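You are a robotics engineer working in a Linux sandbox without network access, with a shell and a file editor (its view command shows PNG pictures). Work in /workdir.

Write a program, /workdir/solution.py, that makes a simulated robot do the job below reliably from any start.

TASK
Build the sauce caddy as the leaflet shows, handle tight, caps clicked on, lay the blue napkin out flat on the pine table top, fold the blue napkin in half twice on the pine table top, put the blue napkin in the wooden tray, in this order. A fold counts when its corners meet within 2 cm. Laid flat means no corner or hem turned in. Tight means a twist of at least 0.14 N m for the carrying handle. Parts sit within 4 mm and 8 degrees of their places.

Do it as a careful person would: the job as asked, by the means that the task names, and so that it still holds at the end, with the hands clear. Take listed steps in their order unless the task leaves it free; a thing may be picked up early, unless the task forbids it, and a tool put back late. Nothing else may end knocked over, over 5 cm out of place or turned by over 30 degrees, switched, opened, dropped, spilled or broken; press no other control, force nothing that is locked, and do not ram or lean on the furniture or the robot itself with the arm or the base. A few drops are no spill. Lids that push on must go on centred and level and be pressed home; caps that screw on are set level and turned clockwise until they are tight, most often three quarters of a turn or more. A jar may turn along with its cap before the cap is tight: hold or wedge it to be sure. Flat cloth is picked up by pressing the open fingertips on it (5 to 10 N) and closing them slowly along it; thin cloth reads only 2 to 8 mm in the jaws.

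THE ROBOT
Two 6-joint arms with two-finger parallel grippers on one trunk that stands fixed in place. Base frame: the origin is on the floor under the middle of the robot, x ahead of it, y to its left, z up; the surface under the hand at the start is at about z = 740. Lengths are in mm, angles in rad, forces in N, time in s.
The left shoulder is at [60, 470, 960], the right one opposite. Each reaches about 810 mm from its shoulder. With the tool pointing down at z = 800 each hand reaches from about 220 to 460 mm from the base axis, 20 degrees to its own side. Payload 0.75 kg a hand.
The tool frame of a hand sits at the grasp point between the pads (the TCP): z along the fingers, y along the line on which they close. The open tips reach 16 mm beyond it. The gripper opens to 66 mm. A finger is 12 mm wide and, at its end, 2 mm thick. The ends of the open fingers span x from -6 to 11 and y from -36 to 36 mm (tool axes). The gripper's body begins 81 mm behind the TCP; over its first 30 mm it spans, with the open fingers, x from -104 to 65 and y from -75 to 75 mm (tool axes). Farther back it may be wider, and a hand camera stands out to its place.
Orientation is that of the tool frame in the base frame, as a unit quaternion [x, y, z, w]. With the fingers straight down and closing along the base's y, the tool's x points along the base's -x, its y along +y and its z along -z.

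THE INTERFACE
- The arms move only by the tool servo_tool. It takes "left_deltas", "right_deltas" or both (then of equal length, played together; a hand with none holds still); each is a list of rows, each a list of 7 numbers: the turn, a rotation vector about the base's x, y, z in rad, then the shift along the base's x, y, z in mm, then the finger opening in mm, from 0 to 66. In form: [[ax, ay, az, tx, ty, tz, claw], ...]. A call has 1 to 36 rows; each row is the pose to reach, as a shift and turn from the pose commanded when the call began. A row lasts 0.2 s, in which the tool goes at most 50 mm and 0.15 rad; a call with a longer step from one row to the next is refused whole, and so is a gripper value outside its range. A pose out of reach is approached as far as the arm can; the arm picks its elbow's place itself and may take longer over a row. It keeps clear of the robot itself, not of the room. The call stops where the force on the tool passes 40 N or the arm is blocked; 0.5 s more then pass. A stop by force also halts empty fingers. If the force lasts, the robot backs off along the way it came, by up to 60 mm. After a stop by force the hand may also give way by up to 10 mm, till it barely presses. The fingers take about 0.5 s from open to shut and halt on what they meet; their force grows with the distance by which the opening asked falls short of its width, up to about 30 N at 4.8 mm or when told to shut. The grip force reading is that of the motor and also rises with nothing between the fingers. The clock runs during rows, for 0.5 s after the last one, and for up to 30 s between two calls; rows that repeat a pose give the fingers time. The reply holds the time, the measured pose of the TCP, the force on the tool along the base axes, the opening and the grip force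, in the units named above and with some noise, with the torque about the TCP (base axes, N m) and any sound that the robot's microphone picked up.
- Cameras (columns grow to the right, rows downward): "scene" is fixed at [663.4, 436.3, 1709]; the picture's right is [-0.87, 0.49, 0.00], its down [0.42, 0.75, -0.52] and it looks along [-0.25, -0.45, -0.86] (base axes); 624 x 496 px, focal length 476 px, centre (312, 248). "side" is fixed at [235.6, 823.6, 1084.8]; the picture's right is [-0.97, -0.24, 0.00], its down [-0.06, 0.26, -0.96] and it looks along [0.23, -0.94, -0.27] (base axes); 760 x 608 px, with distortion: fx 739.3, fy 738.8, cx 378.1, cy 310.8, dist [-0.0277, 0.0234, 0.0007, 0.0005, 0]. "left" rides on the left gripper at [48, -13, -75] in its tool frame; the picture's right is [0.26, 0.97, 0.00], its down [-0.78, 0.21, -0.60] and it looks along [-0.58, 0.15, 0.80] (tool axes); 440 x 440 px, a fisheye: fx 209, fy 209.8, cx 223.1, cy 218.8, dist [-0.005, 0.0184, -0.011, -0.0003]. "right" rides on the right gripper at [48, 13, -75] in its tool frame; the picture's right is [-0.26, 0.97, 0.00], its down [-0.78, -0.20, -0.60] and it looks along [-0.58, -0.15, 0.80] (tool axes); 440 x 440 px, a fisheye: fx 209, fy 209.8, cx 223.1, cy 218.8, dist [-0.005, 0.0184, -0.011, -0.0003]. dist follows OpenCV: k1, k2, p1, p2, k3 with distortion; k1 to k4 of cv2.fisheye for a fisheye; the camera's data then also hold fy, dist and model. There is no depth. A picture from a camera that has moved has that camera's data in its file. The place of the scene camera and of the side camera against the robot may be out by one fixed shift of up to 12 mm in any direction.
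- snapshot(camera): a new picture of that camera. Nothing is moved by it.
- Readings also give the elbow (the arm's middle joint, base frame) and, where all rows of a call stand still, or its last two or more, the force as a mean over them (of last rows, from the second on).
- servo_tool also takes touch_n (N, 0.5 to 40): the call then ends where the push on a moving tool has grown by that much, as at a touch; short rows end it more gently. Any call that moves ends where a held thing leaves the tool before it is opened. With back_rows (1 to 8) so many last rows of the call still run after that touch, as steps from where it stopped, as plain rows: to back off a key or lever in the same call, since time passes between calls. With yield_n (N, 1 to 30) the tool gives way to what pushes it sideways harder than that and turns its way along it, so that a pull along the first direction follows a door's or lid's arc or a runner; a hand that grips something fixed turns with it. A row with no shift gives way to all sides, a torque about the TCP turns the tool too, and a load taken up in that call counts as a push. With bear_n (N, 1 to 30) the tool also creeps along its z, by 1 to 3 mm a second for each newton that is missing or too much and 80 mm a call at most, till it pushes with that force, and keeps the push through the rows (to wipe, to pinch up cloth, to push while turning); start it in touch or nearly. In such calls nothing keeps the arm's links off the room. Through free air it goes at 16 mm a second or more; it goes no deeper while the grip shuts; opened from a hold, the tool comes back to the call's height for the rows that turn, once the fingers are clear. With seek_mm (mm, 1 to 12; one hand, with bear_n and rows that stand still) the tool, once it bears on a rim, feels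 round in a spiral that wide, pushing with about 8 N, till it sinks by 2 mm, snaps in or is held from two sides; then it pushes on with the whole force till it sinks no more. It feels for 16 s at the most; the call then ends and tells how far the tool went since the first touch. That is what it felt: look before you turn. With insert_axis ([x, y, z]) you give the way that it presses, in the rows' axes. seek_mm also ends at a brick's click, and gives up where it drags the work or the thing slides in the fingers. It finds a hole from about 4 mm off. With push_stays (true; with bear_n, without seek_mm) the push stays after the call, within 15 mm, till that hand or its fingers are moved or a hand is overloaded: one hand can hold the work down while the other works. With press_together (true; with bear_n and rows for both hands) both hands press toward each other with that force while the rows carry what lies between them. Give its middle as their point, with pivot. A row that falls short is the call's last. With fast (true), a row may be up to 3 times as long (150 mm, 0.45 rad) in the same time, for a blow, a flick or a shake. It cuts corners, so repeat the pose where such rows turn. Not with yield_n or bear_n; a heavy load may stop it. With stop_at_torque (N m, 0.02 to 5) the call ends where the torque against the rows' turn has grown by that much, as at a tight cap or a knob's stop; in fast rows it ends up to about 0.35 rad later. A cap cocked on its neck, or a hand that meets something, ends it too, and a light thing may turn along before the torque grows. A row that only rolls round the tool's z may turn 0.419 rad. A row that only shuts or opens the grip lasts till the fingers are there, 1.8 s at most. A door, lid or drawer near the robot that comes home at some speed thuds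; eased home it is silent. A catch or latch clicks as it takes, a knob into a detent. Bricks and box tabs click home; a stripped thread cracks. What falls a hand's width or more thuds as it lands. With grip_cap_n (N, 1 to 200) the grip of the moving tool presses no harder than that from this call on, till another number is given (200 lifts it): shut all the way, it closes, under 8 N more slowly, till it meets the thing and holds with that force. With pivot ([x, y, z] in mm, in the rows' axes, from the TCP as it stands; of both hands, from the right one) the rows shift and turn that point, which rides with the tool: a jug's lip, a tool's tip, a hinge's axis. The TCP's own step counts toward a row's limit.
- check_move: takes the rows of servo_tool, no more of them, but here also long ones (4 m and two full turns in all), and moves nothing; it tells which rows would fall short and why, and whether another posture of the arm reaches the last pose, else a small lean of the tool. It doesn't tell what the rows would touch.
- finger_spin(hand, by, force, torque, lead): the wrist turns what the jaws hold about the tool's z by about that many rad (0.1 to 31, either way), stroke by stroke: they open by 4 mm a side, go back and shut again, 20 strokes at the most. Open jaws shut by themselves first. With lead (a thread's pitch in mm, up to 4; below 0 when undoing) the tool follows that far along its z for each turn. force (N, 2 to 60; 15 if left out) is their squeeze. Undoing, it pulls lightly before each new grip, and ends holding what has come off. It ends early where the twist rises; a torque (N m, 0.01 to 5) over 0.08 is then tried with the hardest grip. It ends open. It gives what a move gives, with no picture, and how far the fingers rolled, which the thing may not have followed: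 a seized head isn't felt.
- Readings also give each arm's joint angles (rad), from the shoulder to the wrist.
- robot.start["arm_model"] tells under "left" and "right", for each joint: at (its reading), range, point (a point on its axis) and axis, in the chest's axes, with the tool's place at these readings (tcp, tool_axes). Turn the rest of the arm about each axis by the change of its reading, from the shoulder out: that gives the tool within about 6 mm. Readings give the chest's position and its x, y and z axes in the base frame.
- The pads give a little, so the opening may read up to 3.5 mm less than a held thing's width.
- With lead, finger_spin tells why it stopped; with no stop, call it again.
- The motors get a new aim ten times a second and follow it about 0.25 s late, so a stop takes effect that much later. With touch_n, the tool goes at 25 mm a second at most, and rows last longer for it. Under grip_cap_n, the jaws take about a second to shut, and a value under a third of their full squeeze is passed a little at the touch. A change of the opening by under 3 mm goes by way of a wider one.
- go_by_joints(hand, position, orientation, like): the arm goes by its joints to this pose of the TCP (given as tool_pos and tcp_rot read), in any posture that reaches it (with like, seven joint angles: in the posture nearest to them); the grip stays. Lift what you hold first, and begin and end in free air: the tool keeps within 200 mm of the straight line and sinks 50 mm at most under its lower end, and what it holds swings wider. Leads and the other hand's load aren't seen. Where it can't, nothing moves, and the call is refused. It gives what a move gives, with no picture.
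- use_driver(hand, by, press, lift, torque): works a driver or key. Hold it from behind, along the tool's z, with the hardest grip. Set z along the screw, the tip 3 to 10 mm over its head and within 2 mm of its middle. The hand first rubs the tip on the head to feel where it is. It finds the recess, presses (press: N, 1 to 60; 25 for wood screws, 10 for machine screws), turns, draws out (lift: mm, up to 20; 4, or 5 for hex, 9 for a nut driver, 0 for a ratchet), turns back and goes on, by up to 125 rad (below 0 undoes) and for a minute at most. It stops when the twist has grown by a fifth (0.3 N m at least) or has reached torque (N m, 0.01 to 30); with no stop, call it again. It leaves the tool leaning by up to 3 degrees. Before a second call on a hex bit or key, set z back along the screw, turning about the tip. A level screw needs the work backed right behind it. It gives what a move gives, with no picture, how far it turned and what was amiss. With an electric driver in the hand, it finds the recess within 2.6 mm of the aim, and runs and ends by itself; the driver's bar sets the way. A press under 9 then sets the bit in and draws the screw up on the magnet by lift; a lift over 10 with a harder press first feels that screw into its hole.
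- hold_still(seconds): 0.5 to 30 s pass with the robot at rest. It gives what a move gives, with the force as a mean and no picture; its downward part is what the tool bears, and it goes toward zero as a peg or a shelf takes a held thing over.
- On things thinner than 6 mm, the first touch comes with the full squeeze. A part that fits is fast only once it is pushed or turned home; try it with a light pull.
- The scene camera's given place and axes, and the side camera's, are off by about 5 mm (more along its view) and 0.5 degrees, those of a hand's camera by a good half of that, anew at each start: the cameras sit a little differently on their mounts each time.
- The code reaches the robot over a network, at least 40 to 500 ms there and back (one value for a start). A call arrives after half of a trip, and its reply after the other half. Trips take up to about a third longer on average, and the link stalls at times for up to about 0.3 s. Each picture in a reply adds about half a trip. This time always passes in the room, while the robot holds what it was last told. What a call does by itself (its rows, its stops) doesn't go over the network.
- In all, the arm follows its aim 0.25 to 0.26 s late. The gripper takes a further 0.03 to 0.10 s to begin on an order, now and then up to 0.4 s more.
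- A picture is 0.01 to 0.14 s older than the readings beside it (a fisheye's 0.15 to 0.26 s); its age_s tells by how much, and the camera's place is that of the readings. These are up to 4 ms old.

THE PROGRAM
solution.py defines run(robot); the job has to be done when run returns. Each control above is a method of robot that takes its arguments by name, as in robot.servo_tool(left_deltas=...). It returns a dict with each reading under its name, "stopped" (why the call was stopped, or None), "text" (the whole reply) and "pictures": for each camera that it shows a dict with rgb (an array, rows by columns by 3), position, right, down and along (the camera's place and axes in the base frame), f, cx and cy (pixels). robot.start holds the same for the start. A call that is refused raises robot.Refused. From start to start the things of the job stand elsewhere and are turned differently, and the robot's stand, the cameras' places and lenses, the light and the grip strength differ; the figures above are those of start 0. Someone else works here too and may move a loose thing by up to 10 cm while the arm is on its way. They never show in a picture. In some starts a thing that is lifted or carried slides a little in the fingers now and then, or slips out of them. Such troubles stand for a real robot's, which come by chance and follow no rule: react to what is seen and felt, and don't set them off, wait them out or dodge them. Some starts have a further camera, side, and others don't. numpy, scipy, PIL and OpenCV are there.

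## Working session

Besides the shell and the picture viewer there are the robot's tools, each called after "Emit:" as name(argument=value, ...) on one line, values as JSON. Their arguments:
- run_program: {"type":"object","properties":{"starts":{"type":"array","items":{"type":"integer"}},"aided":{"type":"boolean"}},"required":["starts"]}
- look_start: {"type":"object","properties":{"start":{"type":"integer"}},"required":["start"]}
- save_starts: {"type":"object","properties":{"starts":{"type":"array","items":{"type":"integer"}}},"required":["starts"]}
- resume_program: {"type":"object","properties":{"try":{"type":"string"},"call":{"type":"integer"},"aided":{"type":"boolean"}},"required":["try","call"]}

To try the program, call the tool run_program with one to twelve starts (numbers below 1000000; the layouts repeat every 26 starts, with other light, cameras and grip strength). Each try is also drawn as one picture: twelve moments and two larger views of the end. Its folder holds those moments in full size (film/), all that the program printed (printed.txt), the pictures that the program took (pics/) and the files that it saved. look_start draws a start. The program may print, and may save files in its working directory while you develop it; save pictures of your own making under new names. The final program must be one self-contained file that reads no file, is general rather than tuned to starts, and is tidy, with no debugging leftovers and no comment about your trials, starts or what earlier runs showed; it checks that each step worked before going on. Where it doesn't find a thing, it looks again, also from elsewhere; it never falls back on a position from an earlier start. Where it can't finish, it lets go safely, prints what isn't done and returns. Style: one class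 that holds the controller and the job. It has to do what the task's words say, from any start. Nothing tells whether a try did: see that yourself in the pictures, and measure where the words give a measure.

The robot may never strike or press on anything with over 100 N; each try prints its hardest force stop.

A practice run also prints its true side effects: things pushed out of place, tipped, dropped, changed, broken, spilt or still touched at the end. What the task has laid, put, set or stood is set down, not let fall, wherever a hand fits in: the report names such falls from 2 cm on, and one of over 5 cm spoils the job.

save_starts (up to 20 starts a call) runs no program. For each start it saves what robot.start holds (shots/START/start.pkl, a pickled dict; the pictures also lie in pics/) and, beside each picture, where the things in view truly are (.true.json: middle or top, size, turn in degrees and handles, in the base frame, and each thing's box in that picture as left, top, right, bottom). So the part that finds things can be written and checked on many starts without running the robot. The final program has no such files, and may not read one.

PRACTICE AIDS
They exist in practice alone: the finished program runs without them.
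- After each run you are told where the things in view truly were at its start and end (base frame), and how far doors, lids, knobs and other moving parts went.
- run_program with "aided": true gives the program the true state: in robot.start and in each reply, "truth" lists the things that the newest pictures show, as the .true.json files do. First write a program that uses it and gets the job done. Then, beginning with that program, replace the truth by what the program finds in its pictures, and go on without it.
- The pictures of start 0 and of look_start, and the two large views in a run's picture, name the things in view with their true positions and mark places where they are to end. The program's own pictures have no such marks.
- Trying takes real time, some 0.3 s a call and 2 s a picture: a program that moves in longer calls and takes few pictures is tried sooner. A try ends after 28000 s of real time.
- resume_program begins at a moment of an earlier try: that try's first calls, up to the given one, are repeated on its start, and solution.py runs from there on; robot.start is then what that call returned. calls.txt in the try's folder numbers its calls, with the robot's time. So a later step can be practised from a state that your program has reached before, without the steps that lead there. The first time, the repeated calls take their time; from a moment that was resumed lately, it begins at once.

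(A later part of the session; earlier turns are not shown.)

Emit:
run_program(starts=[8,34,60,86,112,138,164,190,216,242,268,294], aided=true)

```text
start 8: the program ran to its end; ended at 704 s after 347 calls; force stops 0; side effects: none; picture: runs/093_start8/film.png
truly, at the start (base frame, mm): sauce caddy middle [387.0, 189.0, 760.0], turned 14.0 degrees; red squeeze bottle middle [521.0, 262.0, 787.0], turned -5.0 degrees; yellow squeeze bottle middle [565.0, 385.0, 787.0], turned -21.0 degrees; green squeeze bottle middle [473.0, 333.0, 787.0], turned -176.0 degrees; salt shaker middle [587.0, -340.0, 778.0], turned 22.0 degrees; carrying handle middle [523.0, -261.0, 811.0], turned -173.0 degrees; red nozzle cap middle [544.0, 456.0, 756.0], turned 23.0 degrees; yellow nozzle cap middle [427.0, 426.0, 756.0], turned -20.0 degrees; green nozzle cap middle [573.0, -16.0, 756.0], turned -116.0 degrees; blue napkin middle [447.0, -52.0, 761.0], its own corners [[450.0, -18.0, 741.0], [419.0, -131.0, 742.0], [411.0, -1.0, 741.0], [507.0, 41.0, 740.0]], 19% lying open; pine table top top [590.0, 0.0, 740.0], turned 90.0 degrees; tray top [377.0, -354.0, 745.0], turned -91.0 degrees; wooden tray middle [377.0, -354.0, 751.0], turned -91.0 degrees
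truly, at the end (base frame, mm): sauce caddy middle [365.0, 270.0, 760.0], turned 13.0 degrees; red squeeze bottle middle [521.0, 262.0, 787.0], turned -5.0 degrees; yellow squeeze bottle middle [565.0, 385.0, 787.0], turned -21.0 degrees; green squeeze bottle middle [473.0, 333.0, 787.0], turned -176.0 degrees; salt shaker middle [587.0, -340.0, 778.0], turned 22.0 degrees; carrying handle middle [431.0, -625.0, 811.0], turned 140.0 degrees; red nozzle cap middle [544.0, 456.0, 756.0], turned 23.0 degrees; yellow nozzle cap middle [427.0, 426.0, 756.0], turned -20.0 degrees; blue napkin middle [342.0, 56.0, 745.0], its own corners [[279.0, 108.0, 755.0], [278.0, 131.0, 745.0], [318.0, 110.0, 745.0], [271.0, 64.0, 746.0]], 24% lying open; pine table top top [590.0, 0.0, 740.0], turned 90.0 degrees; tray top [377.0, -354.0, 745.0], turned -91.0 degrees; wooden tray middle [377.0, -354.0, 751.0], turned -91.0 degrees

start 34: the program ran to its end; ended at 690 s after 339 calls; force stops 0; side effects: none; picture: runs/093_start34/film.png
truly, at the start (base frame, mm): sauce caddy middle [387.0, 189.0, 760.0], turned 14.0 degrees; red squeeze bottle middle [521.0, 262.0, 787.0], turned -5.0 degrees; yellow squeeze bottle middle [565.0, 385.0, 787.0], turned -21.0 degrees; green squeeze bottle middle [473.0, 333.0, 787.0], turned -176.0 degrees; salt shaker middle [587.0, -340.0, 778.0], turned 22.0 degrees; carrying handle middle [523.0, -261.0, 811.0], turned -173.0 degrees; red nozzle cap middle [544.0, 456.0, 756.0], turned 23.0 degrees; yellow nozzle cap middle [427.0, 426.0, 756.0], turned -20.0 degrees; green nozzle cap middle [573.0, -16.0, 756.0], turned -116.0 degrees; blue napkin middle [447.0, -52.0, 761.0], its own corners [[450.0, -18.0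, 741.0], [419.0, -131.0, 742.0], [411.0, -1.0, 741.0], [507.0, 41.0, 740.0]], 19% lying open; pine table top top [590.0, 0.0, 740.0], turned 90.0 degrees; tray top [377.0, -354.0, 745.0], turned -91.0 degrees; wooden tray middle [377.0, -354.0, 751.0], turned -91.0 degrees; leaflet middle [765.0, 45.0, 873.0], turned -82.0 degrees
truly, at the end (base frame, mm): sauce caddy middle [364.0, 274.0, 760.0], turned 14.0 degrees; red squeeze bottle middle [521.0, 262.0, 787.0], turned -5.0 degrees; yellow squeeze bottle middle [565.0, 385.0, 787.0], turned -21.0 degrees; green squeeze bottle middle [473.0, 333.0, 787.0], turned -176.0 degrees; salt shaker middle [587.0, -340.0, 778.0], turned 22.0 degrees; carrying handle middle [430.0, -624.0, 811.0], turned 141.0 degrees; red nozzle cap middle [544.0, 456.0, 756.0], turned 23.0 degrees; yellow nozzle cap middle [427.0, 426.0, 756.0], turned -20.0 degrees; blue napkin middle [332.0, 79.0, 743.0], its own corners [[256.0, 149.0, 743.0], [262.0, 151.0, 744.0], [269.0, 143.0, 745.0], [264.0, 129.0, 753.0]], 26% lying open; pine table top top [590.0, 0.0, 740.0], turned 90.0 degrees; tray top [377.0, -354.0, 745.0], turned -91.0 degrees; wooden tray middle [377.0, -354.0, 751.0], turned -91.0 degrees

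start 60: the program ran to its end; ended at 594 s after 295 calls; force stops 0; side effects: none; picture: runs/093_start60/film.png
truly, at the start (base frame, mm): sauce caddy middle [387.0, 189.0, 760.0], turned 14.0 degrees; red squeeze bottle middle [521.0, 262.0, 787.0], turned -5.0 degrees; yellow squeeze bottle middle [565.0, 385.0, 787.0], turned -21.0 degrees; green squeeze bottle middle [473.0, 333.0, 787.0], turned -176.0 degrees; salt shaker middle [587.0, -340.0, 778.0], turned 22.0 degrees; carrying handle middle [523.0, -261.0, 811.0], turned -173.0 degrees; red nozzle cap middle [544.0, 456.0, 756.0], turned 23.0 degrees; yellow nozzle cap middle [427.0, 426.0, 756.0], turned -20.0 degrees; green nozzle cap middle [573.0, -16.0, 756.0], turned -116.0 degrees; blue napkin middle [447.0, -52.0, 761.0], its own corners [[450.0, -18.0, 741.0], [419.0, -131.0, 742.0], [411.0, -1.0, 741.0], [507.0, 41.0, 740.0]], 19% lying open; pine table top top [590.0, 0.0, 740.0], turned 90.0 degrees; tray top [377.0, -354.0, 745.0], turned -91.0 degrees; wooden tray middle [377.0, -354.0, 751.0], turned -91.0 degrees
truly, at the end (base frame, mm): sauce caddy middle [368.0, 273.0, 760.0], turned 13.0 degrees; red squeeze bottle middle [521.0, 262.0, 787.0], turned -5.0 degrees; yellow squeeze bottle middle [565.0, 385.0, 787.0], turned -21.0 degrees; green squeeze bottle middle [473.0, 333.0, 787.0], turned -176.0 degrees; salt shaker middle [587.0, -340.0, 778.0], turned 22.0 degrees; carrying handle middle [429.0, -625.0, 811.0], turned 143.0 degrees; red nozzle cap middle [544.0, 456.0, 756.0], turned 23.0 degrees; yellow nozzle cap middle [427.0, 426.0, 756.0], turned -20.0 degrees; green nozzle cap middle [554.0, -627.0, 756.0], turned -97.0 degrees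; blue napkin middle [324.0, 15.0, 746.0], its own corners [[264.0, 59.0, 772.0], [248.0, 83.0, 749.0], [263.0, 70.0, 771.0], [364.0, -24.0, 749.0]], 24% lying open; pine table top top [590.0, 0.0, 740.0], turned 90.0 degrees; tray top [377.0, -354.0, 745.0], turned -91.0 degrees; wooden tray middle [377.0, -354.0, 751.0], turned -91.0 degrees

start 86: the program ran to its end; ended at 587 s after 266 calls; force stops 0; side effects: none; picture: runs/093_start86/film.png
truly, at the start (base frame, mm): sauce caddy middle [387.0, 189.0, 760.0], turned 14.0 degrees; red squeeze bottle middle [521.0, 262.0, 787.0], turned -5.0 degrees; yellow squeeze bottle middle [565.0, 385.0, 787.0], turned -21.0 degrees; green squeeze bottle middle [473.0, 333.0, 787.0], turned -176.0 degrees; salt shaker middle [587.0, -340.0, 778.0], turned 22.0 degrees; carrying handle middle [523.0, -261.0, 811.0], turned -173.0 degrees; red nozzle cap middle [544.0, 456.0, 756.0], turned 23.0 degrees; yellow nozzle cap middle [427.0, 426.0, 756.0], turned -20.0 degrees; green nozzle cap middle [573.0, -16.0, 756.0], turned -116.0 degrees; blue napkin middle [447.0, -52.0, 761.0], its own corners [[450.0, -18.0, 741.0], [419.0, -131.0, 742.0], [411.0, -1.0, 741.0], [507.0, 41.0, 740.0]], 19% lying open; pine table top top [590.0, 0.0, 740.0], turned 90.0 degrees; tray top [377.0, -354.0, 745.0], turned -91.0 degrees; wooden tray middle [377.0, -354.0, 751.0], turned -91.0 degrees
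truly, at the end (base frame, mm): sauce caddy middle [365.0, 273.0, 760.0], turned 13.0 degrees; red squeeze bottle middle [521.0, 262.0, 787.0], turned -5.0 degrees; yellow squeeze bottle middle [565.0, 385.0, 787.0], turned -21.0 degrees; green squeeze bottle middle [473.0, 333.0, 787.0], turned -176.0 degrees; salt shaker middle [587.0, -340.0, 778.0], turned 22.0 degrees; carrying handle middle [431.0, -626.0, 811.0], turned 141.0 degrees; red nozzle cap middle [544.0, 456.0, 756.0], turned 23.0 degrees; yellow nozzle cap middle [427.0, 426.0, 756.0], turned -20.0 degrees; green nozzle cap middle [558.0, -627.0, 756.0], turned -99.0 degrees; blue napkin middle [349.0, 51.0, 745.0], its own corners [[273.0, 128.0, 744.0], [270.0, 116.0, 744.0], [404.0, 66.0, 751.0], [285.0, 104.0, 754.0]], 26% lying open; pine table top top [590.0, 0.0, 740.0], turned 90.0 degrees; tray top [377.0, -354.0, 745.0], turned -91.0 degrees; wooden tray middle [377.0, -354.0, 751.0], turned -91.0 degrees

start 112: the program ran to its end; ended at 665 s after 306 calls; force stops 0; side effects: none; picture: runs/093_start112/film.png
truly, at the start (base frame, mm): sauce caddy middle [387.0, 189.0, 760.0], turned 14.0 degrees; red squeeze bottle middle [521.0, 262.0, 787.0], turned -5.0 degrees; yellow squeeze bottle middle [565.0, 385.0, 787.0], turned -21.0 degrees; green squeeze bottle middle [473.0, 333.0, 787.0], turned -176.0 degrees; salt shaker middle [587.0, -340.0, 778.0], turned 22.0 degrees; carrying handle middle [523.0, -261.0, 811.0], turned -173.0 degrees; red nozzle cap middle [544.0, 456.0, 756.0], turned 23.0 degrees; yellow nozzle cap middle [427.0, 426.0, 756.0], turned -20.0 degrees; green nozzle cap middle [573.0, -16.0, 756.0], turned -116.0 degrees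; blue napkin middle [447.0, -52.0, 761.0], its own corners [[450.0, -18.0, 741.0], [419.0, -131.0, 742.0], [411.0, -1.0, 741.0], [507.0, 41.0, 740.0]], 19% lying open; pine table top top [590.0, 0.0, 740.0], turned 90.0 degrees; tray top [377.0, -354.0, 745.0], turned -91.0 degrees; wooden tray middle [377.0, -354.0, 751.0], turned -91.0 degrees
truly, at the end (base frame, mm): sauce caddy middle [366.0, 274.0, 760.0], turned 13.0 degrees; red squeeze bottle middle [521.0, 262.0, 787.0], turned -5.0 degrees; yellow squeeze bottle middle [565.0, 385.0, 787.0], turned -21.0 degrees; green squeeze bottle middle [473.0, 333.0, 787.0], turned -176.0 degrees; salt shaker middle [587.0, -340.0, 778.0], turned 22.0 degrees; carrying handle middle [429.0, -625.0, 811.0], turned 141.0 degrees; red nozzle cap middle [544.0, 456.0, 756.0], turned 23.0 degrees; yellow nozzle cap middle [427.0, 426.0, 756.0], turned -20.0 degrees; green nozzle cap middle [556.0, -628.0, 756.0], turned -99.0 degrees; blue napkin middle [337.0, 43.0, 746.0], its own corners [[278.0, 30.0, 742.0], [279.0, 78.0, 753.0], [288.0, 139.0, 741.0], [291.0, 102.0, 755.0]], 27% lying open; pine table top top [590.0, 0.0, 740.0], turned 90.0 degrees; tray top [377.0, -354.0, 745.0], turned -91.0 degrees; wooden tray middle [377.0, -354.0, 751.0], turned -91.0 degrees

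start 138: the program ran to its end; ended at 659 s after 327 calls; force stops 0; side effects: none; picture: runs/093_start138/film.png
truly, at the start (base frame, mm): sauce caddy middle [387.0, 189.0, 760.0], turned 14.0 degrees; red squeeze bottle middle [521.0, 262.0, 787.0], turned -5.0 degrees; yellow squeeze bottle middle [565.0, 385.0, 787.0], turned -21.0 degrees; green squeeze bottle middle [473.0, 333.0, 787.0], turned -176.0 degrees; salt shaker middle [587.0, -340.0, 778.0], turned 22.0 degrees; carrying handle middle [523.0, -261.0, 811.0], turned -173.0 degrees; red nozzle cap middle [544.0, 456.0, 756.0], turned 23.0 degrees; yellow nozzle cap middle [427.0, 426.0, 756.0], turned -20.0 degrees; green nozzle cap middle [573.0, -16.0, 756.0], turned -116.0 degrees; blue napkin middle [447.0, -52.0, 761.0], its own corners [[450.0, -18.0, 741.0], [419.0, -131.0, 742.0], [411.0, -1.0, 741.0], [507.0, 41.0, 740.0]], 19% lying open; pine table top top [590.0, 0.0, 740.0], turned 90.0 degrees; tray top [377.0, -354.0, 745.0], turned -91.0 degrees; wooden tray middle [377.0, -354.0, 751.0], turned -91.0 degrees
truly, at the end (base frame, mm): sauce caddy middle [365.0, 274.0, 760.0], turned 13.0 degrees; red squeeze bottle middle [521.0, 262.0, 787.0], turned -5.0 degrees; yellow squeeze bottle middle [565.0, 385.0, 787.0], turned -21.0 degrees; green squeeze bottle middle [473.0, 333.0, 787.0], turned -176.0 degrees; salt shaker middle [587.0, -340.0, 778.0], turned 22.0 degrees; carrying handle middle [426.0, -623.0, 811.0], turned 140.0 degrees; red nozzle cap middle [544.0, 456.0, 756.0], turned 23.0 degrees; yellow nozzle cap middle [427.0, 426.0, 756.0], turned -20.0 degrees; green nozzle cap middle [556.0, -627.0, 756.0], turned -100.0 degrees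; blue napkin middle [353.0, 49.0, 746.0], its own corners [[291.0, 138.0, 745.0], [340.0, 1.0, 746.0], [297.0, 128.0, 744.0], [285.0, 143.0, 741.0]], 28% lying open; pine table top top [590.0, 0.0, 740.0], turned 90.0 degrees; tray top [377.0, -354.0, 745.0], turned -91.0 degrees; wooden tray middle [377.0, -354.0, 751.0], turned -91.0 degrees

start 164: the program ran to its end; ended at 603 s after 319 calls; force stops 0; side effects: none; picture: runs/093_start164/film.png
truly, at the start (base frame, mm): sauce caddy middle [387.0, 189.0, 760.0], turned 14.0 degrees; red squeeze bottle middle [521.0, 262.0, 787.0], turned -5.0 degrees; yellow squeeze bottle middle [565.0, 385.0, 787.0], turned -21.0 degrees; green squeeze bottle middle [473.0, 333.0, 787.0], turned -176.0 degrees; salt shaker middle [587.0, -340.0, 778.0], turned 22.0 degrees; carrying handle middle [523.0, -261.0, 811.0], turned -173.0 degrees; red nozzle cap middle [544.0, 456.0, 756.0], turned 23.0 degrees; yellow nozzle cap middle [427.0, 426.0, 756.0], turned -20.0 degrees; green nozzle cap middle [573.0, -16.0, 756.0], turned -116.0 degrees; blue napkin middle [447.0, -52.0, 761.0], its own corners [[450.0, -18.0, 741.0], [419.0, -131.0, 742.0], [411.0, -1.0, 741.0], [507.0, 41.0, 740.0]], 19% lying open; pine table top top [590.0, 0.0, 740.0], turned 90.0 degrees; tray top [377.0, -354.0, 745.0], turned -91.0 degrees; wooden tray middle [377.0, -354.0, 751.0], turned -91.0 degrees
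truly, at the end (base frame, mm): sauce caddy middle [366.0, 273.0, 760.0], turned 14.0 degrees; red squeeze bottle middle [521.0, 262.0, 787.0], turned -5.0 degrees; yellow squeeze bottle middle [565.0, 385.0, 787.0], turned -21.0 degrees; green squeeze bottle middle [473.0, 333.0, 787.0], turned -176.0 degrees; salt shaker middle [587.0, -340.0, 778.0], turned 22.0 degrees; carrying handle middle [429.0, -626.0, 811.0], turned 141.0 degrees; red nozzle cap middle [544.0, 456.0, 756.0], turned 23.0 degrees; yellow nozzle cap middle [427.0, 426.0, 756.0], turned -20.0 degrees; green nozzle cap middle [559.0, -631.0, 756.0], turned -100.0 degrees; blue napkin middle [359.0, 49.0, 745.0], its own corners [[289.0, 78.0, 754.0], [293.0, 138.0, 744.0], [294.0, 121.0, 746.0], [356.0, 14.0, 746.0]], 26% lying open; pine table top top [590.0, 0.0, 740.0], turned 90.0 degrees; tray top [377.0, -354.0, 745.0], turned -91.0 degrees; wooden tray middle [377.0, -354.0, 751.0], turned -91.0 degrees

start 190: the program ran to its end; ended at 594 s after 306 calls; force stops 0; side effects: none; picture: runs/093_start190/film.png
truly, at the start (base frame, mm): sauce caddy middle [387.0, 189.0, 760.0], turned 14.0 degrees; red squeeze bottle middle [521.0, 262.0, 787.0], turned -5.0 degrees; yellow squeeze bottle middle [565.0, 385.0, 787.0], turned -21.0 degrees; green squeeze bottle middle [473.0, 333.0, 787.0], turned -176.0 degrees; salt shaker middle [587.0, -340.0, 778.0], turned 22.0 degrees; carrying handle middle [523.0, -261.0, 811.0], turned -173.0 degrees; red nozzle cap middle [544.0, 456.0, 756.0], turned 23.0 degrees; yellow nozzle cap middle [427.0, 426.0, 756.0], turned -20.0 degrees; green nozzle cap middle [573.0, -16.0, 756.0], turned -116.0 degrees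; blue napkin middle [447.0, -52.0, 761.0], its own corners [[450.0, -18.0, 741.0], [419.0, -131.0, 742.0], [411.0, -1.0, 741.0], [507.0, 41.0, 740.0]], 19% lying open; pine table top top [590.0, 0.0, 740.0], turned 90.0 degrees; tray top [377.0, -354.0, 745.0], turned -91.0 degrees; wooden tray middle [377.0, -354.0, 751.0], turned -91.0 degrees; leaflet middle [765.0, 45.0, 873.0], turned -82.0 degrees
truly, at the end (base frame, mm): sauce caddy middle [366.0, 272.0, 760.0], turned 13.0 degrees; red squeeze bottle middle [521.0, 262.0, 787.0], turned -5.0 degrees; yellow squeeze bottle middle [565.0, 385.0, 787.0], turned -21.0 degrees; green squeeze bottle middle [473.0, 333.0, 787.0], turned -176.0 degrees; salt shaker middle [587.0, -340.0, 778.0], turned 22.0 degrees; carrying handle middle [430.0, -625.0, 811.0], turned 141.0 degrees; red nozzle cap middle [544.0, 456.0, 756.0], turned 23.0 degrees; yellow nozzle cap middle [427.0, 426.0, 756.0], turned -20.0 degrees; green nozzle cap middle [555.0, -629.0, 756.0], turned -99.0 degrees; blue napkin middle [318.0, 21.0, 744.0], its own corners [[243.0, 85.0, 751.0], [249.0, 98.0, 741.0], [247.0, 79.0, 749.0], [241.0, 63.0, 746.0]], 27% lying open; pine table top top [590.0, 0.0, 740.0], turned 90.0 degrees; tray top [377.0, -354.0, 745.0], turned -91.0 degrees; wooden tray middle [377.0, -354.0, 751.0], turned -91.0 degrees

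start 216: the program ran to its end; ended at 671 s after 324 calls; force stops 0; side effects: none; picture: runs/093_start216/film.png
truly, at the start (base frame, mm): sauce caddy middle [387.0, 189.0, 760.0], turned 14.0 degrees; red squeeze bottle middle [521.0, 262.0, 787.0], turned -5.0 degrees; yellow squeeze bottle middle [565.0, 385.0, 787.0], turned -21.0 degrees; green squeeze bottle middle [473.0, 333.0, 787.0], turned -176.0 degrees; salt shaker middle [587.0, -340.0, 778.0], turned 22.0 degrees; carrying handle middle [523.0, -261.0, 811.0], turned -173.0 degrees; red nozzle cap middle [544.0, 456.0, 756.0], turned 23.0 degrees; yellow nozzle cap middle [427.0, 426.0, 756.0], turned -20.0 degrees; green nozzle cap middle [573.0, -16.0, 756.0], turned -116.0 degrees; blue napkin middle [447.0, -52.0, 761.0], its own corners [[450.0, -18.0, 741.0], [419.0, -131.0, 742.0], [411.0, -1.0, 741.0], [507.0, 41.0, 740.0]], 19% lying open; pine table top top [590.0, 0.0, 740.0], turned 90.0 degrees; tray top [377.0, -354.0, 745.0], turned -91.0 degrees; wooden tray middle [377.0, -354.0, 751.0], turned -91.0 degrees
truly, at the end (base frame, mm): sauce caddy middle [367.0, 273.0, 760.0], turned 13.0 degrees; red squeeze bottle middle [521.0, 262.0, 787.0], turned -5.0 degrees; yellow squeeze bottle middle [565.0, 385.0, 787.0], turned -21.0 degrees; green squeeze bottle middle [473.0, 333.0, 787.0], turned -176.0 degrees; salt shaker middle [587.0, -340.0, 778.0], turned 22.0 degrees; carrying handle middle [428.0, -626.0, 811.0], turned 141.0 degrees; red nozzle cap middle [544.0, 456.0, 756.0], turned 23.0 degrees; yellow nozzle cap middle [427.0, 426.0, 756.0], turned -20.0 degrees; green nozzle cap middle [557.0, -627.0, 756.0], turned -96.0 degrees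; blue napkin middle [359.0, 43.0, 745.0], its own corners [[279.0, 66.0, 742.0], [306.0, 103.0, 741.0], [284.0, 103.0, 746.0], [381.0, 4.0, 746.0]], 27% lying open; pine table top top [590.0, 0.0, 740.0], turned 90.0 degrees; tray top [377.0, -354.0, 745.0], turned -91.0 degrees; wooden tray middle [377.0, -354.0, 751.0], turned -91.0 degrees

start 242: the program ran to its end; ended at 665 s after 286 calls; force stops 0; side effects: none; picture: runs/093_start242/film.png
truly, at the start (base frame, mm): sauce caddy middle [387.0, 189.0, 760.0], turned 14.0 degrees; red squeeze bottle middle [521.0, 262.0, 787.0], turned -5.0 degrees; yellow squeeze bottle middle [565.0, 385.0, 787.0], turned -21.0 degrees; green squeeze bottle middle [473.0, 333.0, 787.0], turned -176.0 degrees; salt shaker middle [587.0, -340.0, 778.0], turned 22.0 degrees; carrying handle middle [523.0, -261.0, 811.0], turned -173.0 degrees; red nozzle cap middle [544.0, 456.0, 756.0], turned 23.0 degrees; yellow nozzle cap middle [427.0, 426.0, 756.0], turned -20.0 degrees; green nozzle cap middle [573.0, -16.0, 756.0], turned -116.0 degrees; blue napkin middle [447.0, -52.0, 761.0], its own corners [[450.0, -18.0, 741.0], [419.0, -131.0, 742.0], [411.0, -1.0, 741.0], [507.0, 41.0, 740.0]], 19% lying open; pine table top top [590.0, 0.0, 740.0], turned 90.0 degrees; tray top [377.0, -354.0, 745.0], turned -91.0 degrees; wooden tray middle [377.0, -354.0, 751.0], turned -91.0 degrees
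truly, at the end (base frame, mm): sauce caddy middle [365.0, 273.0, 760.0], turned 13.0 degrees; red squeeze bottle middle [521.0, 262.0, 787.0], turned -5.0 degrees; yellow squeeze bottle middle [565.0, 385.0, 787.0], turned -21.0 degrees; green squeeze bottle middle [473.0, 333.0, 787.0], turned -176.0 degrees; salt shaker middle [587.0, -340.0, 778.0], turned 22.0 degrees; carrying handle middle [430.0, -625.0, 811.0], turned 141.0 degrees; red nozzle cap middle [544.0, 456.0, 756.0], turned 23.0 degrees; yellow nozzle cap middle [427.0, 426.0, 756.0], turned -20.0 degrees; blue napkin middle [350.0, 63.0, 745.0], its own corners [[281.0, 137.0, 749.0], [281.0, 145.0, 741.0], [340.0, 126.0, 748.0], [284.0, 111.0, 751.0]], 26% lying open; pine table top top [590.0, 0.0, 740.0], turned 90.0 degrees; tray top [377.0, -354.0, 745.0], turned -91.0 degrees; wooden tray middle [377.0, -354.0, 751.0], turned -91.0 degrees

start 268: the program ran to its end; ended at 561 s after 280 calls; force stops 0; side effects: none; picture: runs/093_start268/film.png
truly, at the start (base frame, mm): sauce caddy middle [387.0, 189.0, 760.0], turned 14.0 degrees; red squeeze bottle middle [521.0, 262.0, 787.0], turned -5.0 degrees; yellow squeeze bottle middle [565.0, 385.0, 787.0], turned -21.0 degrees; green squeeze bottle middle [473.0, 333.0, 787.0], turned -176.0 degrees; salt shaker middle [587.0, -340.0, 778.0], turned 22.0 degrees; carrying handle middle [523.0, -261.0, 811.0], turned -173.0 degrees; red nozzle cap middle [544.0, 456.0, 756.0], turned 23.0 degrees; yellow nozzle cap middle [427.0, 426.0, 756.0], turned -20.0 degrees; green nozzle cap middle [573.0, -16.0, 756.0], turned -116.0 degrees; blue napkin middle [447.0, -52.0, 761.0], its own corners [[450.0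, -18.0, 741.0], [419.0, -131.0, 742.0], [411.0, -1.0, 741.0], [507.0, 41.0, 740.0]], 19% lying open; pine table top top [590.0, 0.0, 740.0], turned 90.0 degrees; tray top [377.0, -354.0, 745.0], turned -91.0 degrees; wooden tray middle [377.0, -354.0, 751.0], turned -91.0 degrees
truly, at the end (base frame, mm): sauce caddy middle [367.0, 272.0, 760.0], turned 13.0 degrees; red squeeze bottle middle [521.0, 262.0, 787.0], turned -5.0 degrees; yellow squeeze bottle middle [565.0, 385.0, 787.0], turned -21.0 degrees; green squeeze bottle middle [473.0, 333.0, 787.0], turned -176.0 degrees; salt shaker middle [587.0, -340.0, 778.0], turned 22.0 degrees; carrying handle middle [428.0, -623.0, 811.0], turned 143.0 degrees; red nozzle cap middle [544.0, 456.0, 756.0], turned 23.0 degrees; yellow nozzle cap middle [427.0, 426.0, 756.0], turned -20.0 degrees; green nozzle cap middle [554.0, -626.0, 756.0], turned -96.0 degrees; blue napkin middle [327.0, 84.0, 747.0], its own corners [[258.0, 130.0, 743.0], [261.0, 164.0, 743.0], [265.0, 153.0, 749.0], [315.0, 53.0, 745.0]], 24% lying open; pine table top top [590.0, 0.0, 740.0], turned 90.0 degrees; tray top [377.0, -354.0, 745.0], turned -91.0 degrees; wooden tray middle [377.0, -354.0, 751.0], turned -91.0 degrees

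start 294: the program ran to its end; ended at 640 s after 312 calls; force stops 0; side effects: none; picture: runs/093_start294/film.png
truly, at the start (base frame, mm): sauce caddy middle [387.0, 189.0, 760.0], turned 14.0 degrees; red squeeze bottle middle [521.0, 262.0, 787.0], turned -5.0 degrees; yellow squeeze bottle middle [565.0, 385.0, 787.0], turned -21.0 degrees; green squeeze bottle middle [473.0, 333.0, 787.0], turned -176.0 degrees; salt shaker middle [587.0, -340.0, 778.0], turned 22.0 degrees; carrying handle middle [523.0, -261.0, 811.0], turned -173.0 degrees; red nozzle cap middle [544.0, 456.0, 756.0], turned 23.0 degrees; yellow nozzle cap middle [427.0, 426.0, 756.0], turned -20.0 degrees; green nozzle cap middle [573.0, -16.0, 756.0], turned -116.0 degrees; blue napkin middle [447.0, -52.0, 761.0], its own corners [[450.0, -18.0, 741.0], [419.0, -131.0, 742.0], [411.0, -1.0, 741.0], [507.0, 41.0, 740.0]], 19% lying open; pine table top top [590.0, 0.0, 740.0], turned 90.0 degrees; tray top [377.0, -354.0, 745.0], turned -91.0 degrees; wooden tray middle [377.0, -354.0, 751.0], turned -91.0 degrees
truly, at the end (base frame, mm): sauce caddy middle [366.0, 275.0, 760.0], turned 13.0 degrees; red squeeze bottle middle [523.0, 264.0, 787.0], turned -2.0 degrees; yellow squeeze bottle middle [565.0, 385.0, 787.0], turned -21.0 degrees; green squeeze bottle middle [473.0, 333.0, 787.0], turned -176.0 degrees; salt shaker middle [587.0, -340.0, 778.0], turned 22.0 degrees; carrying handle middle [429.0, -627.0, 811.0], turned 140.0 degrees; red nozzle cap middle [544.0, 456.0, 756.0], turned 23.0 degrees; yellow nozzle cap middle [427.0, 426.0, 756.0], turned -20.0 degrees; blue napkin middle [333.0, 46.0, 744.0], its own corners [[261.0, 124.0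, 744.0], [274.0, 104.0, 748.0], [261.0, 107.0, 746.0], [261.0, 106.0, 745.0]], 26% lying open; pine table top top [590.0, 0.0, 740.0], turned 90.0 degrees; tray top [377.0, -354.0, 745.0], turned -91.0 degrees; wooden tray middle [377.0, -354.0, 751.0], turned -91.0 degrees
```

```bash
cd /workdir/dev; python3 f1.py 093; python3 f2.py 093 | grep -E "^==|view|held|down|open|off" | cut -c1-110; python3 pe.py 93 | tail -2
```

```text
93 8 L  bite(9,20) T(36,28,26) down(38,23,39) open(27,10,36) wiped(44,-4,11) off(50,-4,13) z1 1.0
93 8 R  bite(6,7) T(32,17,28) down(32,20,16) open(32,11,16) wiped(22,-1,4) off(23,5,10) z1 6.0
93 34 L  bite(16,23) T(46,14,38) down(43,18,44) open(9,3,2) wiped(9,3,2) off(2,0,2) z1 1.0
93 34 R  bite(14,18) T(30,31,39) down(25,36,46) open(0,4,7) wiped(0,4,7) off(2,-4,4) z1 5.0
93 60 L  bite(20,19) T(35,31,26) down(35,33,29) open(35,21,23) wiped(28,23,22) off(18,23,21) z1 2.0
93 60 R  bite(18,25) T(27,21,26) down(31,18,25) open(24,3,33) wiped(28,7,33) off(28,18,31) z1 9.0
93 86 L  bite(10,20) T(49,22,38) down(52,14,52) open(11,-6,1) wiped(11,-6,1) off(4,-5,1) z1 1.0
93 86 R  bite(14,16) T(37,26,36) down(37,25,36) open(-9,0,6) wiped(-9,0,6) off(-11,1,6) z1 7.0
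93 112 L  bite(10,20) T(16,30,26) down(19,25,27) open(14,30,30) wiped(44,15,16) off(49,14,12) z1 1.0
93 112 R  bite(5,20) T(40,11,27) down(39,9,28) open(47,-1,19) wiped(47,-1,19) off(56,-1,19) z1 1.0
93 138 L  bite(12,18) T(42,22,37) down(45,20,54) open(61,0,23) wiped(61,0,23) off(62,7,20) z1 1.0
93 138 R  bite(15,17) T(38,28,39) down(39,25,57) open(31,10,41) wiped(20,8,38) off(4,7,5) z1 1.0
93 164 L  bite(16,17) T(33,26,26) down(31,29,24) open(45,19,21) wiped(50,13,19) off(53,12,17) z1 3.0
93 164 R  bite(19,16) T(37,24,26) down(33,27,18) open(52,15,26) wiped(52,15,26) off(56,5,21) z1 4.0
93 190 L  bite(13,19) T(35,31,38) down(33,35,45) open(24,16,12) wiped(24,16,12) off(11,8,10) z1 3.0
93 190 R  bite(14,20) T(39,25,38) down(37,26,37) open(21,1,19) wiped(21,1,19) off(13,-6,13) z1 1.0
93 216 L  bite(14,21) T(40,16,27) down(38,20,29) open(48,13,14) wiped(51,7,5) off(52,7,4) z1 5.0
93 216 R  bite(24,16) T(15,-1,25) down(12,0,23) open(23,-9,32) wiped(26,-11,32) off(38,-17,4) z1 1.0
93 242 L  bite(9,23) T(40,31,39) down(40,29,46) open(25,13,10) wiped(25,13,10) off(14,2,8) z1 4.0
93 242 R  bite(14,20) T(40,29,38) down(38,31,35) open(13,8,12) wiped(13,8,12) off(9,1,9) z1 1.0
93 268 L  bite(15,16) T(42,18,25) down(40,23,31) open(33,8,28) wiped(29,7,26) off(15,5,16) z1 2.0
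93 268 R  bite(18,23) T(38,23,26) down(35,21,26) open(34,16,40) wiped(32,15,40) off(33,-1,3) z1 2.0
93 294 L  bite(16,16) T(26,21,39) down(23,24,49) open(-4,0,14) wiped(-4,0,14) off(1,0,9) z1 6.0
93 294 R  bite(15,22) T(47,25,38) down(47,24,58) open(19,2,5) wiped(19,2,5) off(18,-1,6) z1 5.0
== 093_start8 A
   view  (0,0,6) (3,-23,11) (290,-51,13) (290,1,1) 
   held  (11,-2,7) (15,-25,10) (291,-56,18) (291,-5,1) | (274,-24,14) (290,-94,9) g1.7 1.9
   down  (14,3,5) (18,-19,15) (20,-55,27) (77,-18,26) | (51,-30,30) (35,-101,30) g1.4 1.9
   open  (14,3,5) (18,-18,16) (7,-57,6) (57,-17,9) | (51,-30,30) (34,-102,27) g30.1 30.2
   off   (9,-3,5) (10,-26,15) (2,-70,6) (49,-24,5) | (27,-4,80) (16,-731,308) g55.8 56.5
== 093_start34 B
   view  (0,0,5) (-4,-1,4) (289,-5,2) (288,-2,1) 
   held  (12,-4,5) (8,-5,4) (271,-27,14) (269,-25,15) | (271,-26,14) (274,-124,9) g2.4 1.9
   down  (12,-3,5) (6,-5,3) (48,-39,41) (50,-36,43) | (50,-35,41) (49,-134,40) g2.4 1.7
   open  (12,-4,5) (6,-5,3) (13,-26,15) (22,-23,7) | (50,-33,39) (49,-135,38) g30.6 30.0
   off   (-10,8,4) (-16,6,3) (-8,-14,13) (-3,0,5) | (15,-8,83) (10,-742,303) g55.8 56.4
== 093_start60 A
   view  (0,0,9) (18,-29,31) (262,-9,22) (288,12,2) 
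   held  (11,-7,9) (30,-36,31) (262,-6,5) (267,-10,8) | (265,-8,7) (271,-115,13) g1.6 2.0
   down  (7,-7,9) (27,-39,30) (111,-119,10) (41,-36,34) | (41,-33,32) (39,-141,29) g1.6 1.6
   open  (7,-7,9) (24,-41,29) (112,-119,10) (31,-30,38) | (43,-36,31) (38,-142,27) g30.2 29.6
   off   (-28,-51,9) (-12,-75,32) (88,-158,9) (-13,-64,31) | (13,-9,78) (8,-732,305) g56.3 55.8
   view  (-28,-51,9) (-12,-75,32) (88,-158,9) (-13,-64,31) 
== 093_start86 B
   view  (0,0,7) (3,11,6) (293,1,1) (287,7,1) 
   held  (10,-7,7) (14,5,6) (272,-19,15) (291,0,1) | (276,-19,16) (279,-117,9) g1.6 1.6
   down  (10,-7,7) (13,4,6) (47,-28,41) (147,-52,13) | (51,-26,40) (53,-125,40) g1.6 1.3
   open  (10,-7,7) (13,4,6) (24,-19,14) (147,-52,14) | (49,-26,39) (51,-126,38) g30.5 30.3
   off   (-1,-17,4) (2,-5,4) (14,-29,14) (133,-67,11) | (19,-2,81) (11,-730,304) g56.2 55.9
   view  (-1,-17,4) (2,-5,4) (14,-29,14) (133,-67,11) 
== 093_start112 A
   view  (0,0,1) (4,-54,19) (272,-64,10) (280,-12,1) 
   held  (7,-5,1) (12,-60,19) (279,-72,13) (262,-33,11) | (264,-32,13) (262,-135,10) g1.5 2.2
   down  (9,-3,1) (11,-61,17) (10,-107,3) (38,-34,29) | (40,-33,30) (28,-135,28) g1.5 2.2
   open  (9,-2,1) (10,-60,16) (10,-107,2) (21,-29,17) | (40,-34,29) (29,-134,28) g29.7 30.4
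   off   (9,-8,1) (0,-69,13) (-1,-117,2) (12,-45,15) | (16,-5,80) (6,-745,302) g56.2 55.8
== 093_start138 B
   view  (0,0,1) (8,-3,5) (281,-64,16) (289,1,1) 
   held  (11,-8,1) (19,-11,5) (280,-80,31) (267,-22,18) | (268,-22,15) (275,-123,6) g1.8 2.1
   down  (13,-5,1) (21,-9,5) (66,-145,7) (51,-41,43) | (51,-40,39) (39,-140,42) g1.8 2.3
   open  (13,-5,1) (21,-9,5) (67,-145,6) (30,-23,10) | (50,-40,38) (38,-140,40) g30.4 29.6
   off   (10,0,1) (16,-5,5) (65,-142,6) (22,-15,4) | (19,-11,79) (8,-741,304) g56.4 55.6
== 093_start164 A
   view  (0,0,5) (2,-57,21) (271,-57,16) (285,-4,4) 
   held  (13,-8,5) (19,-64,21) (281,-68,15) (267,-26,16) | (269,-26,13) (277,-127,8) g1.5 2.2
   down  (15,-5,4) (17,-62,22) (79,-130,9) (48,-38,33) | (49,-38,29) (41,-138,30) g1.5 2.2
   open  (15,-5,4) (13,-66,15) (78,-130,6) (19,-28,7) | (49,-39,28) (42,-137,30) g29.8 29.6
   off   (17,-6,4) (13,-66,14) (80,-130,6) (18,-23,6) | (22,-14,79) (7,-742,305) g55.9 56.3
== 093_start190 B
   view  (0,0,1) (-6,-13,13) (282,-4,11) (289,8,4) 
   held  (14,-8,1) (10,-21,13) (270,-19,30) (269,-17,28) | (270,-20,15) (278,-114,7) g2.2 2.4
   down  (11,-8,1) (6,-21,13) (51,-39,55) (51,-40,54) | (50,-42,40) (57,-137,44) g2.2 2.4
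   open  (11,-7,1) (5,-20,12) (4,-42,6) (10,-27,9) | (50,-42,40) (57,-138,43) g30.0 29.6
   off   (-22,-47,1) (-28,-60,11) (-30,-82,6) (-24,-66,9) | (14,-17,79) (13,-744,303) g56.0 56.0
== 093_start216 A
   view  (0,0,1) (-19,-35,4) (250,-6,4) (259,46,5) 
   held  (12,-3,1) (-7,-39,4) (261,-16,7) (245,22,22) | (240,27,14) (253,-79,9) g1.7 1.8
   down  (15,-3,1) (-7,-37,4) (89,-100,8) (22,-18,42) | (26,-12,30) (27,-118,29) g1.7 1.8
   open  (15,-2,1) (-10,-37,3) (90,-101,8) (-3,-11,6) | (25,-13,29) (26,-118,26) g29.9 30.4
   off   (18,-1,1) (-9,-38,2) (93,-100,6) (-4,-1,6) | (-6,8,79) (-5,-703,304) g55.9 55.8
   view  (18,-1,1) (-9,-38,2) (93,-100,6) (-4,-1,6) 
== 093_start242 B
   view  (0,0,1) (0,-9,9) (291,-17,8) (292,0,4) 
   held  (9,0,1) (10,-8,9) (279,-27,16) (270,-18,22) | (274,-23,17) (281,-121,8) g2.0 1.9
   down  (10,2,1) (10,-6,10) (43,-38,42) (50,-28,45) | (50,-31,41) (46,-130,40) g2.0 1.9
   open  (10,2,1) (10,-6,9) (15,-33,11) (72,-17,10) | (50,-30,39) (45,-131,38) g30.0 30.0
   off   (11,-1,1) (11,-9,9) (14,-35,11) (70,-20,8) | (21,-6,83) (13,-747,306) g56.2 56.0
== 093_start268 A
   view  (0,0,2) (-4,-31,3) (278,-25,17) (285,-8,4) 
   held  (7,-3,2) (4,-34,3) (284,-42,14) (263,-30,6) | (266,-28,5) (275,-113,8) g1.5 2.0
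   down  (7,0,2) (2,-31,4) (54,-112,6) (37,-39,28) | (36,-38,27) (22,-123,30) g1.5 1.9
   open  (7,0,3) (2,-31,4) (55,-112,7) (27,-29,31) | (36,-38,27) (22,-124,28) g30.4 30.6
   off   (-17,25,3) (-20,-9,3) (37,-86,5) (-13,14,9) | (13,-11,81) (5,-737,304) g55.8 56.2
== 093_start294 B
   view  (0,0,5) (2,-18,6) (290,-9,9) (290,-8,6) 
   held  (9,0,5) (11,-18,6) (268,-25,31) (271,-28,24) | (271,-28,16) (279,-131,8) g2.3 2.1
   down  (8,0,5) (10,-17,6) (55,-23,55) (52,-30,49) | (55,-28,40) (55,-132,40) g2.6 2.1
   open  (8,0,5) (8,-18,5) (8,-17,7) (24,-21,9) | (55,-26,38) (55,-133,38) g30.0 30.4
   off   (-8,-23,4) (-8,-41,5) (-8,-40,6) (5,-43,8) | (17,-2,79) (17,-744,306) g55.9 56.4
[[-0.8, -6.2, -2.5], [-0.7, -5.9, -2.5], [-0.3, 0.0, 0.1], [36.2, 28.8, 30.1], [-2.2, -1.3, 3.1], [-0.1, -1.0, 3.9], [-0.8, 0.2, 4.3]]
[[4.2, 6.7, 3.7], [4.2, 6.6, 3.7], [1.2, 0.6, 0.4], [5.3, 4.6, 6.0], [3.7, 3.7, 7.4], [1.1, 4.1, 7.4], [2.4, 3.5, 7.9]]
```

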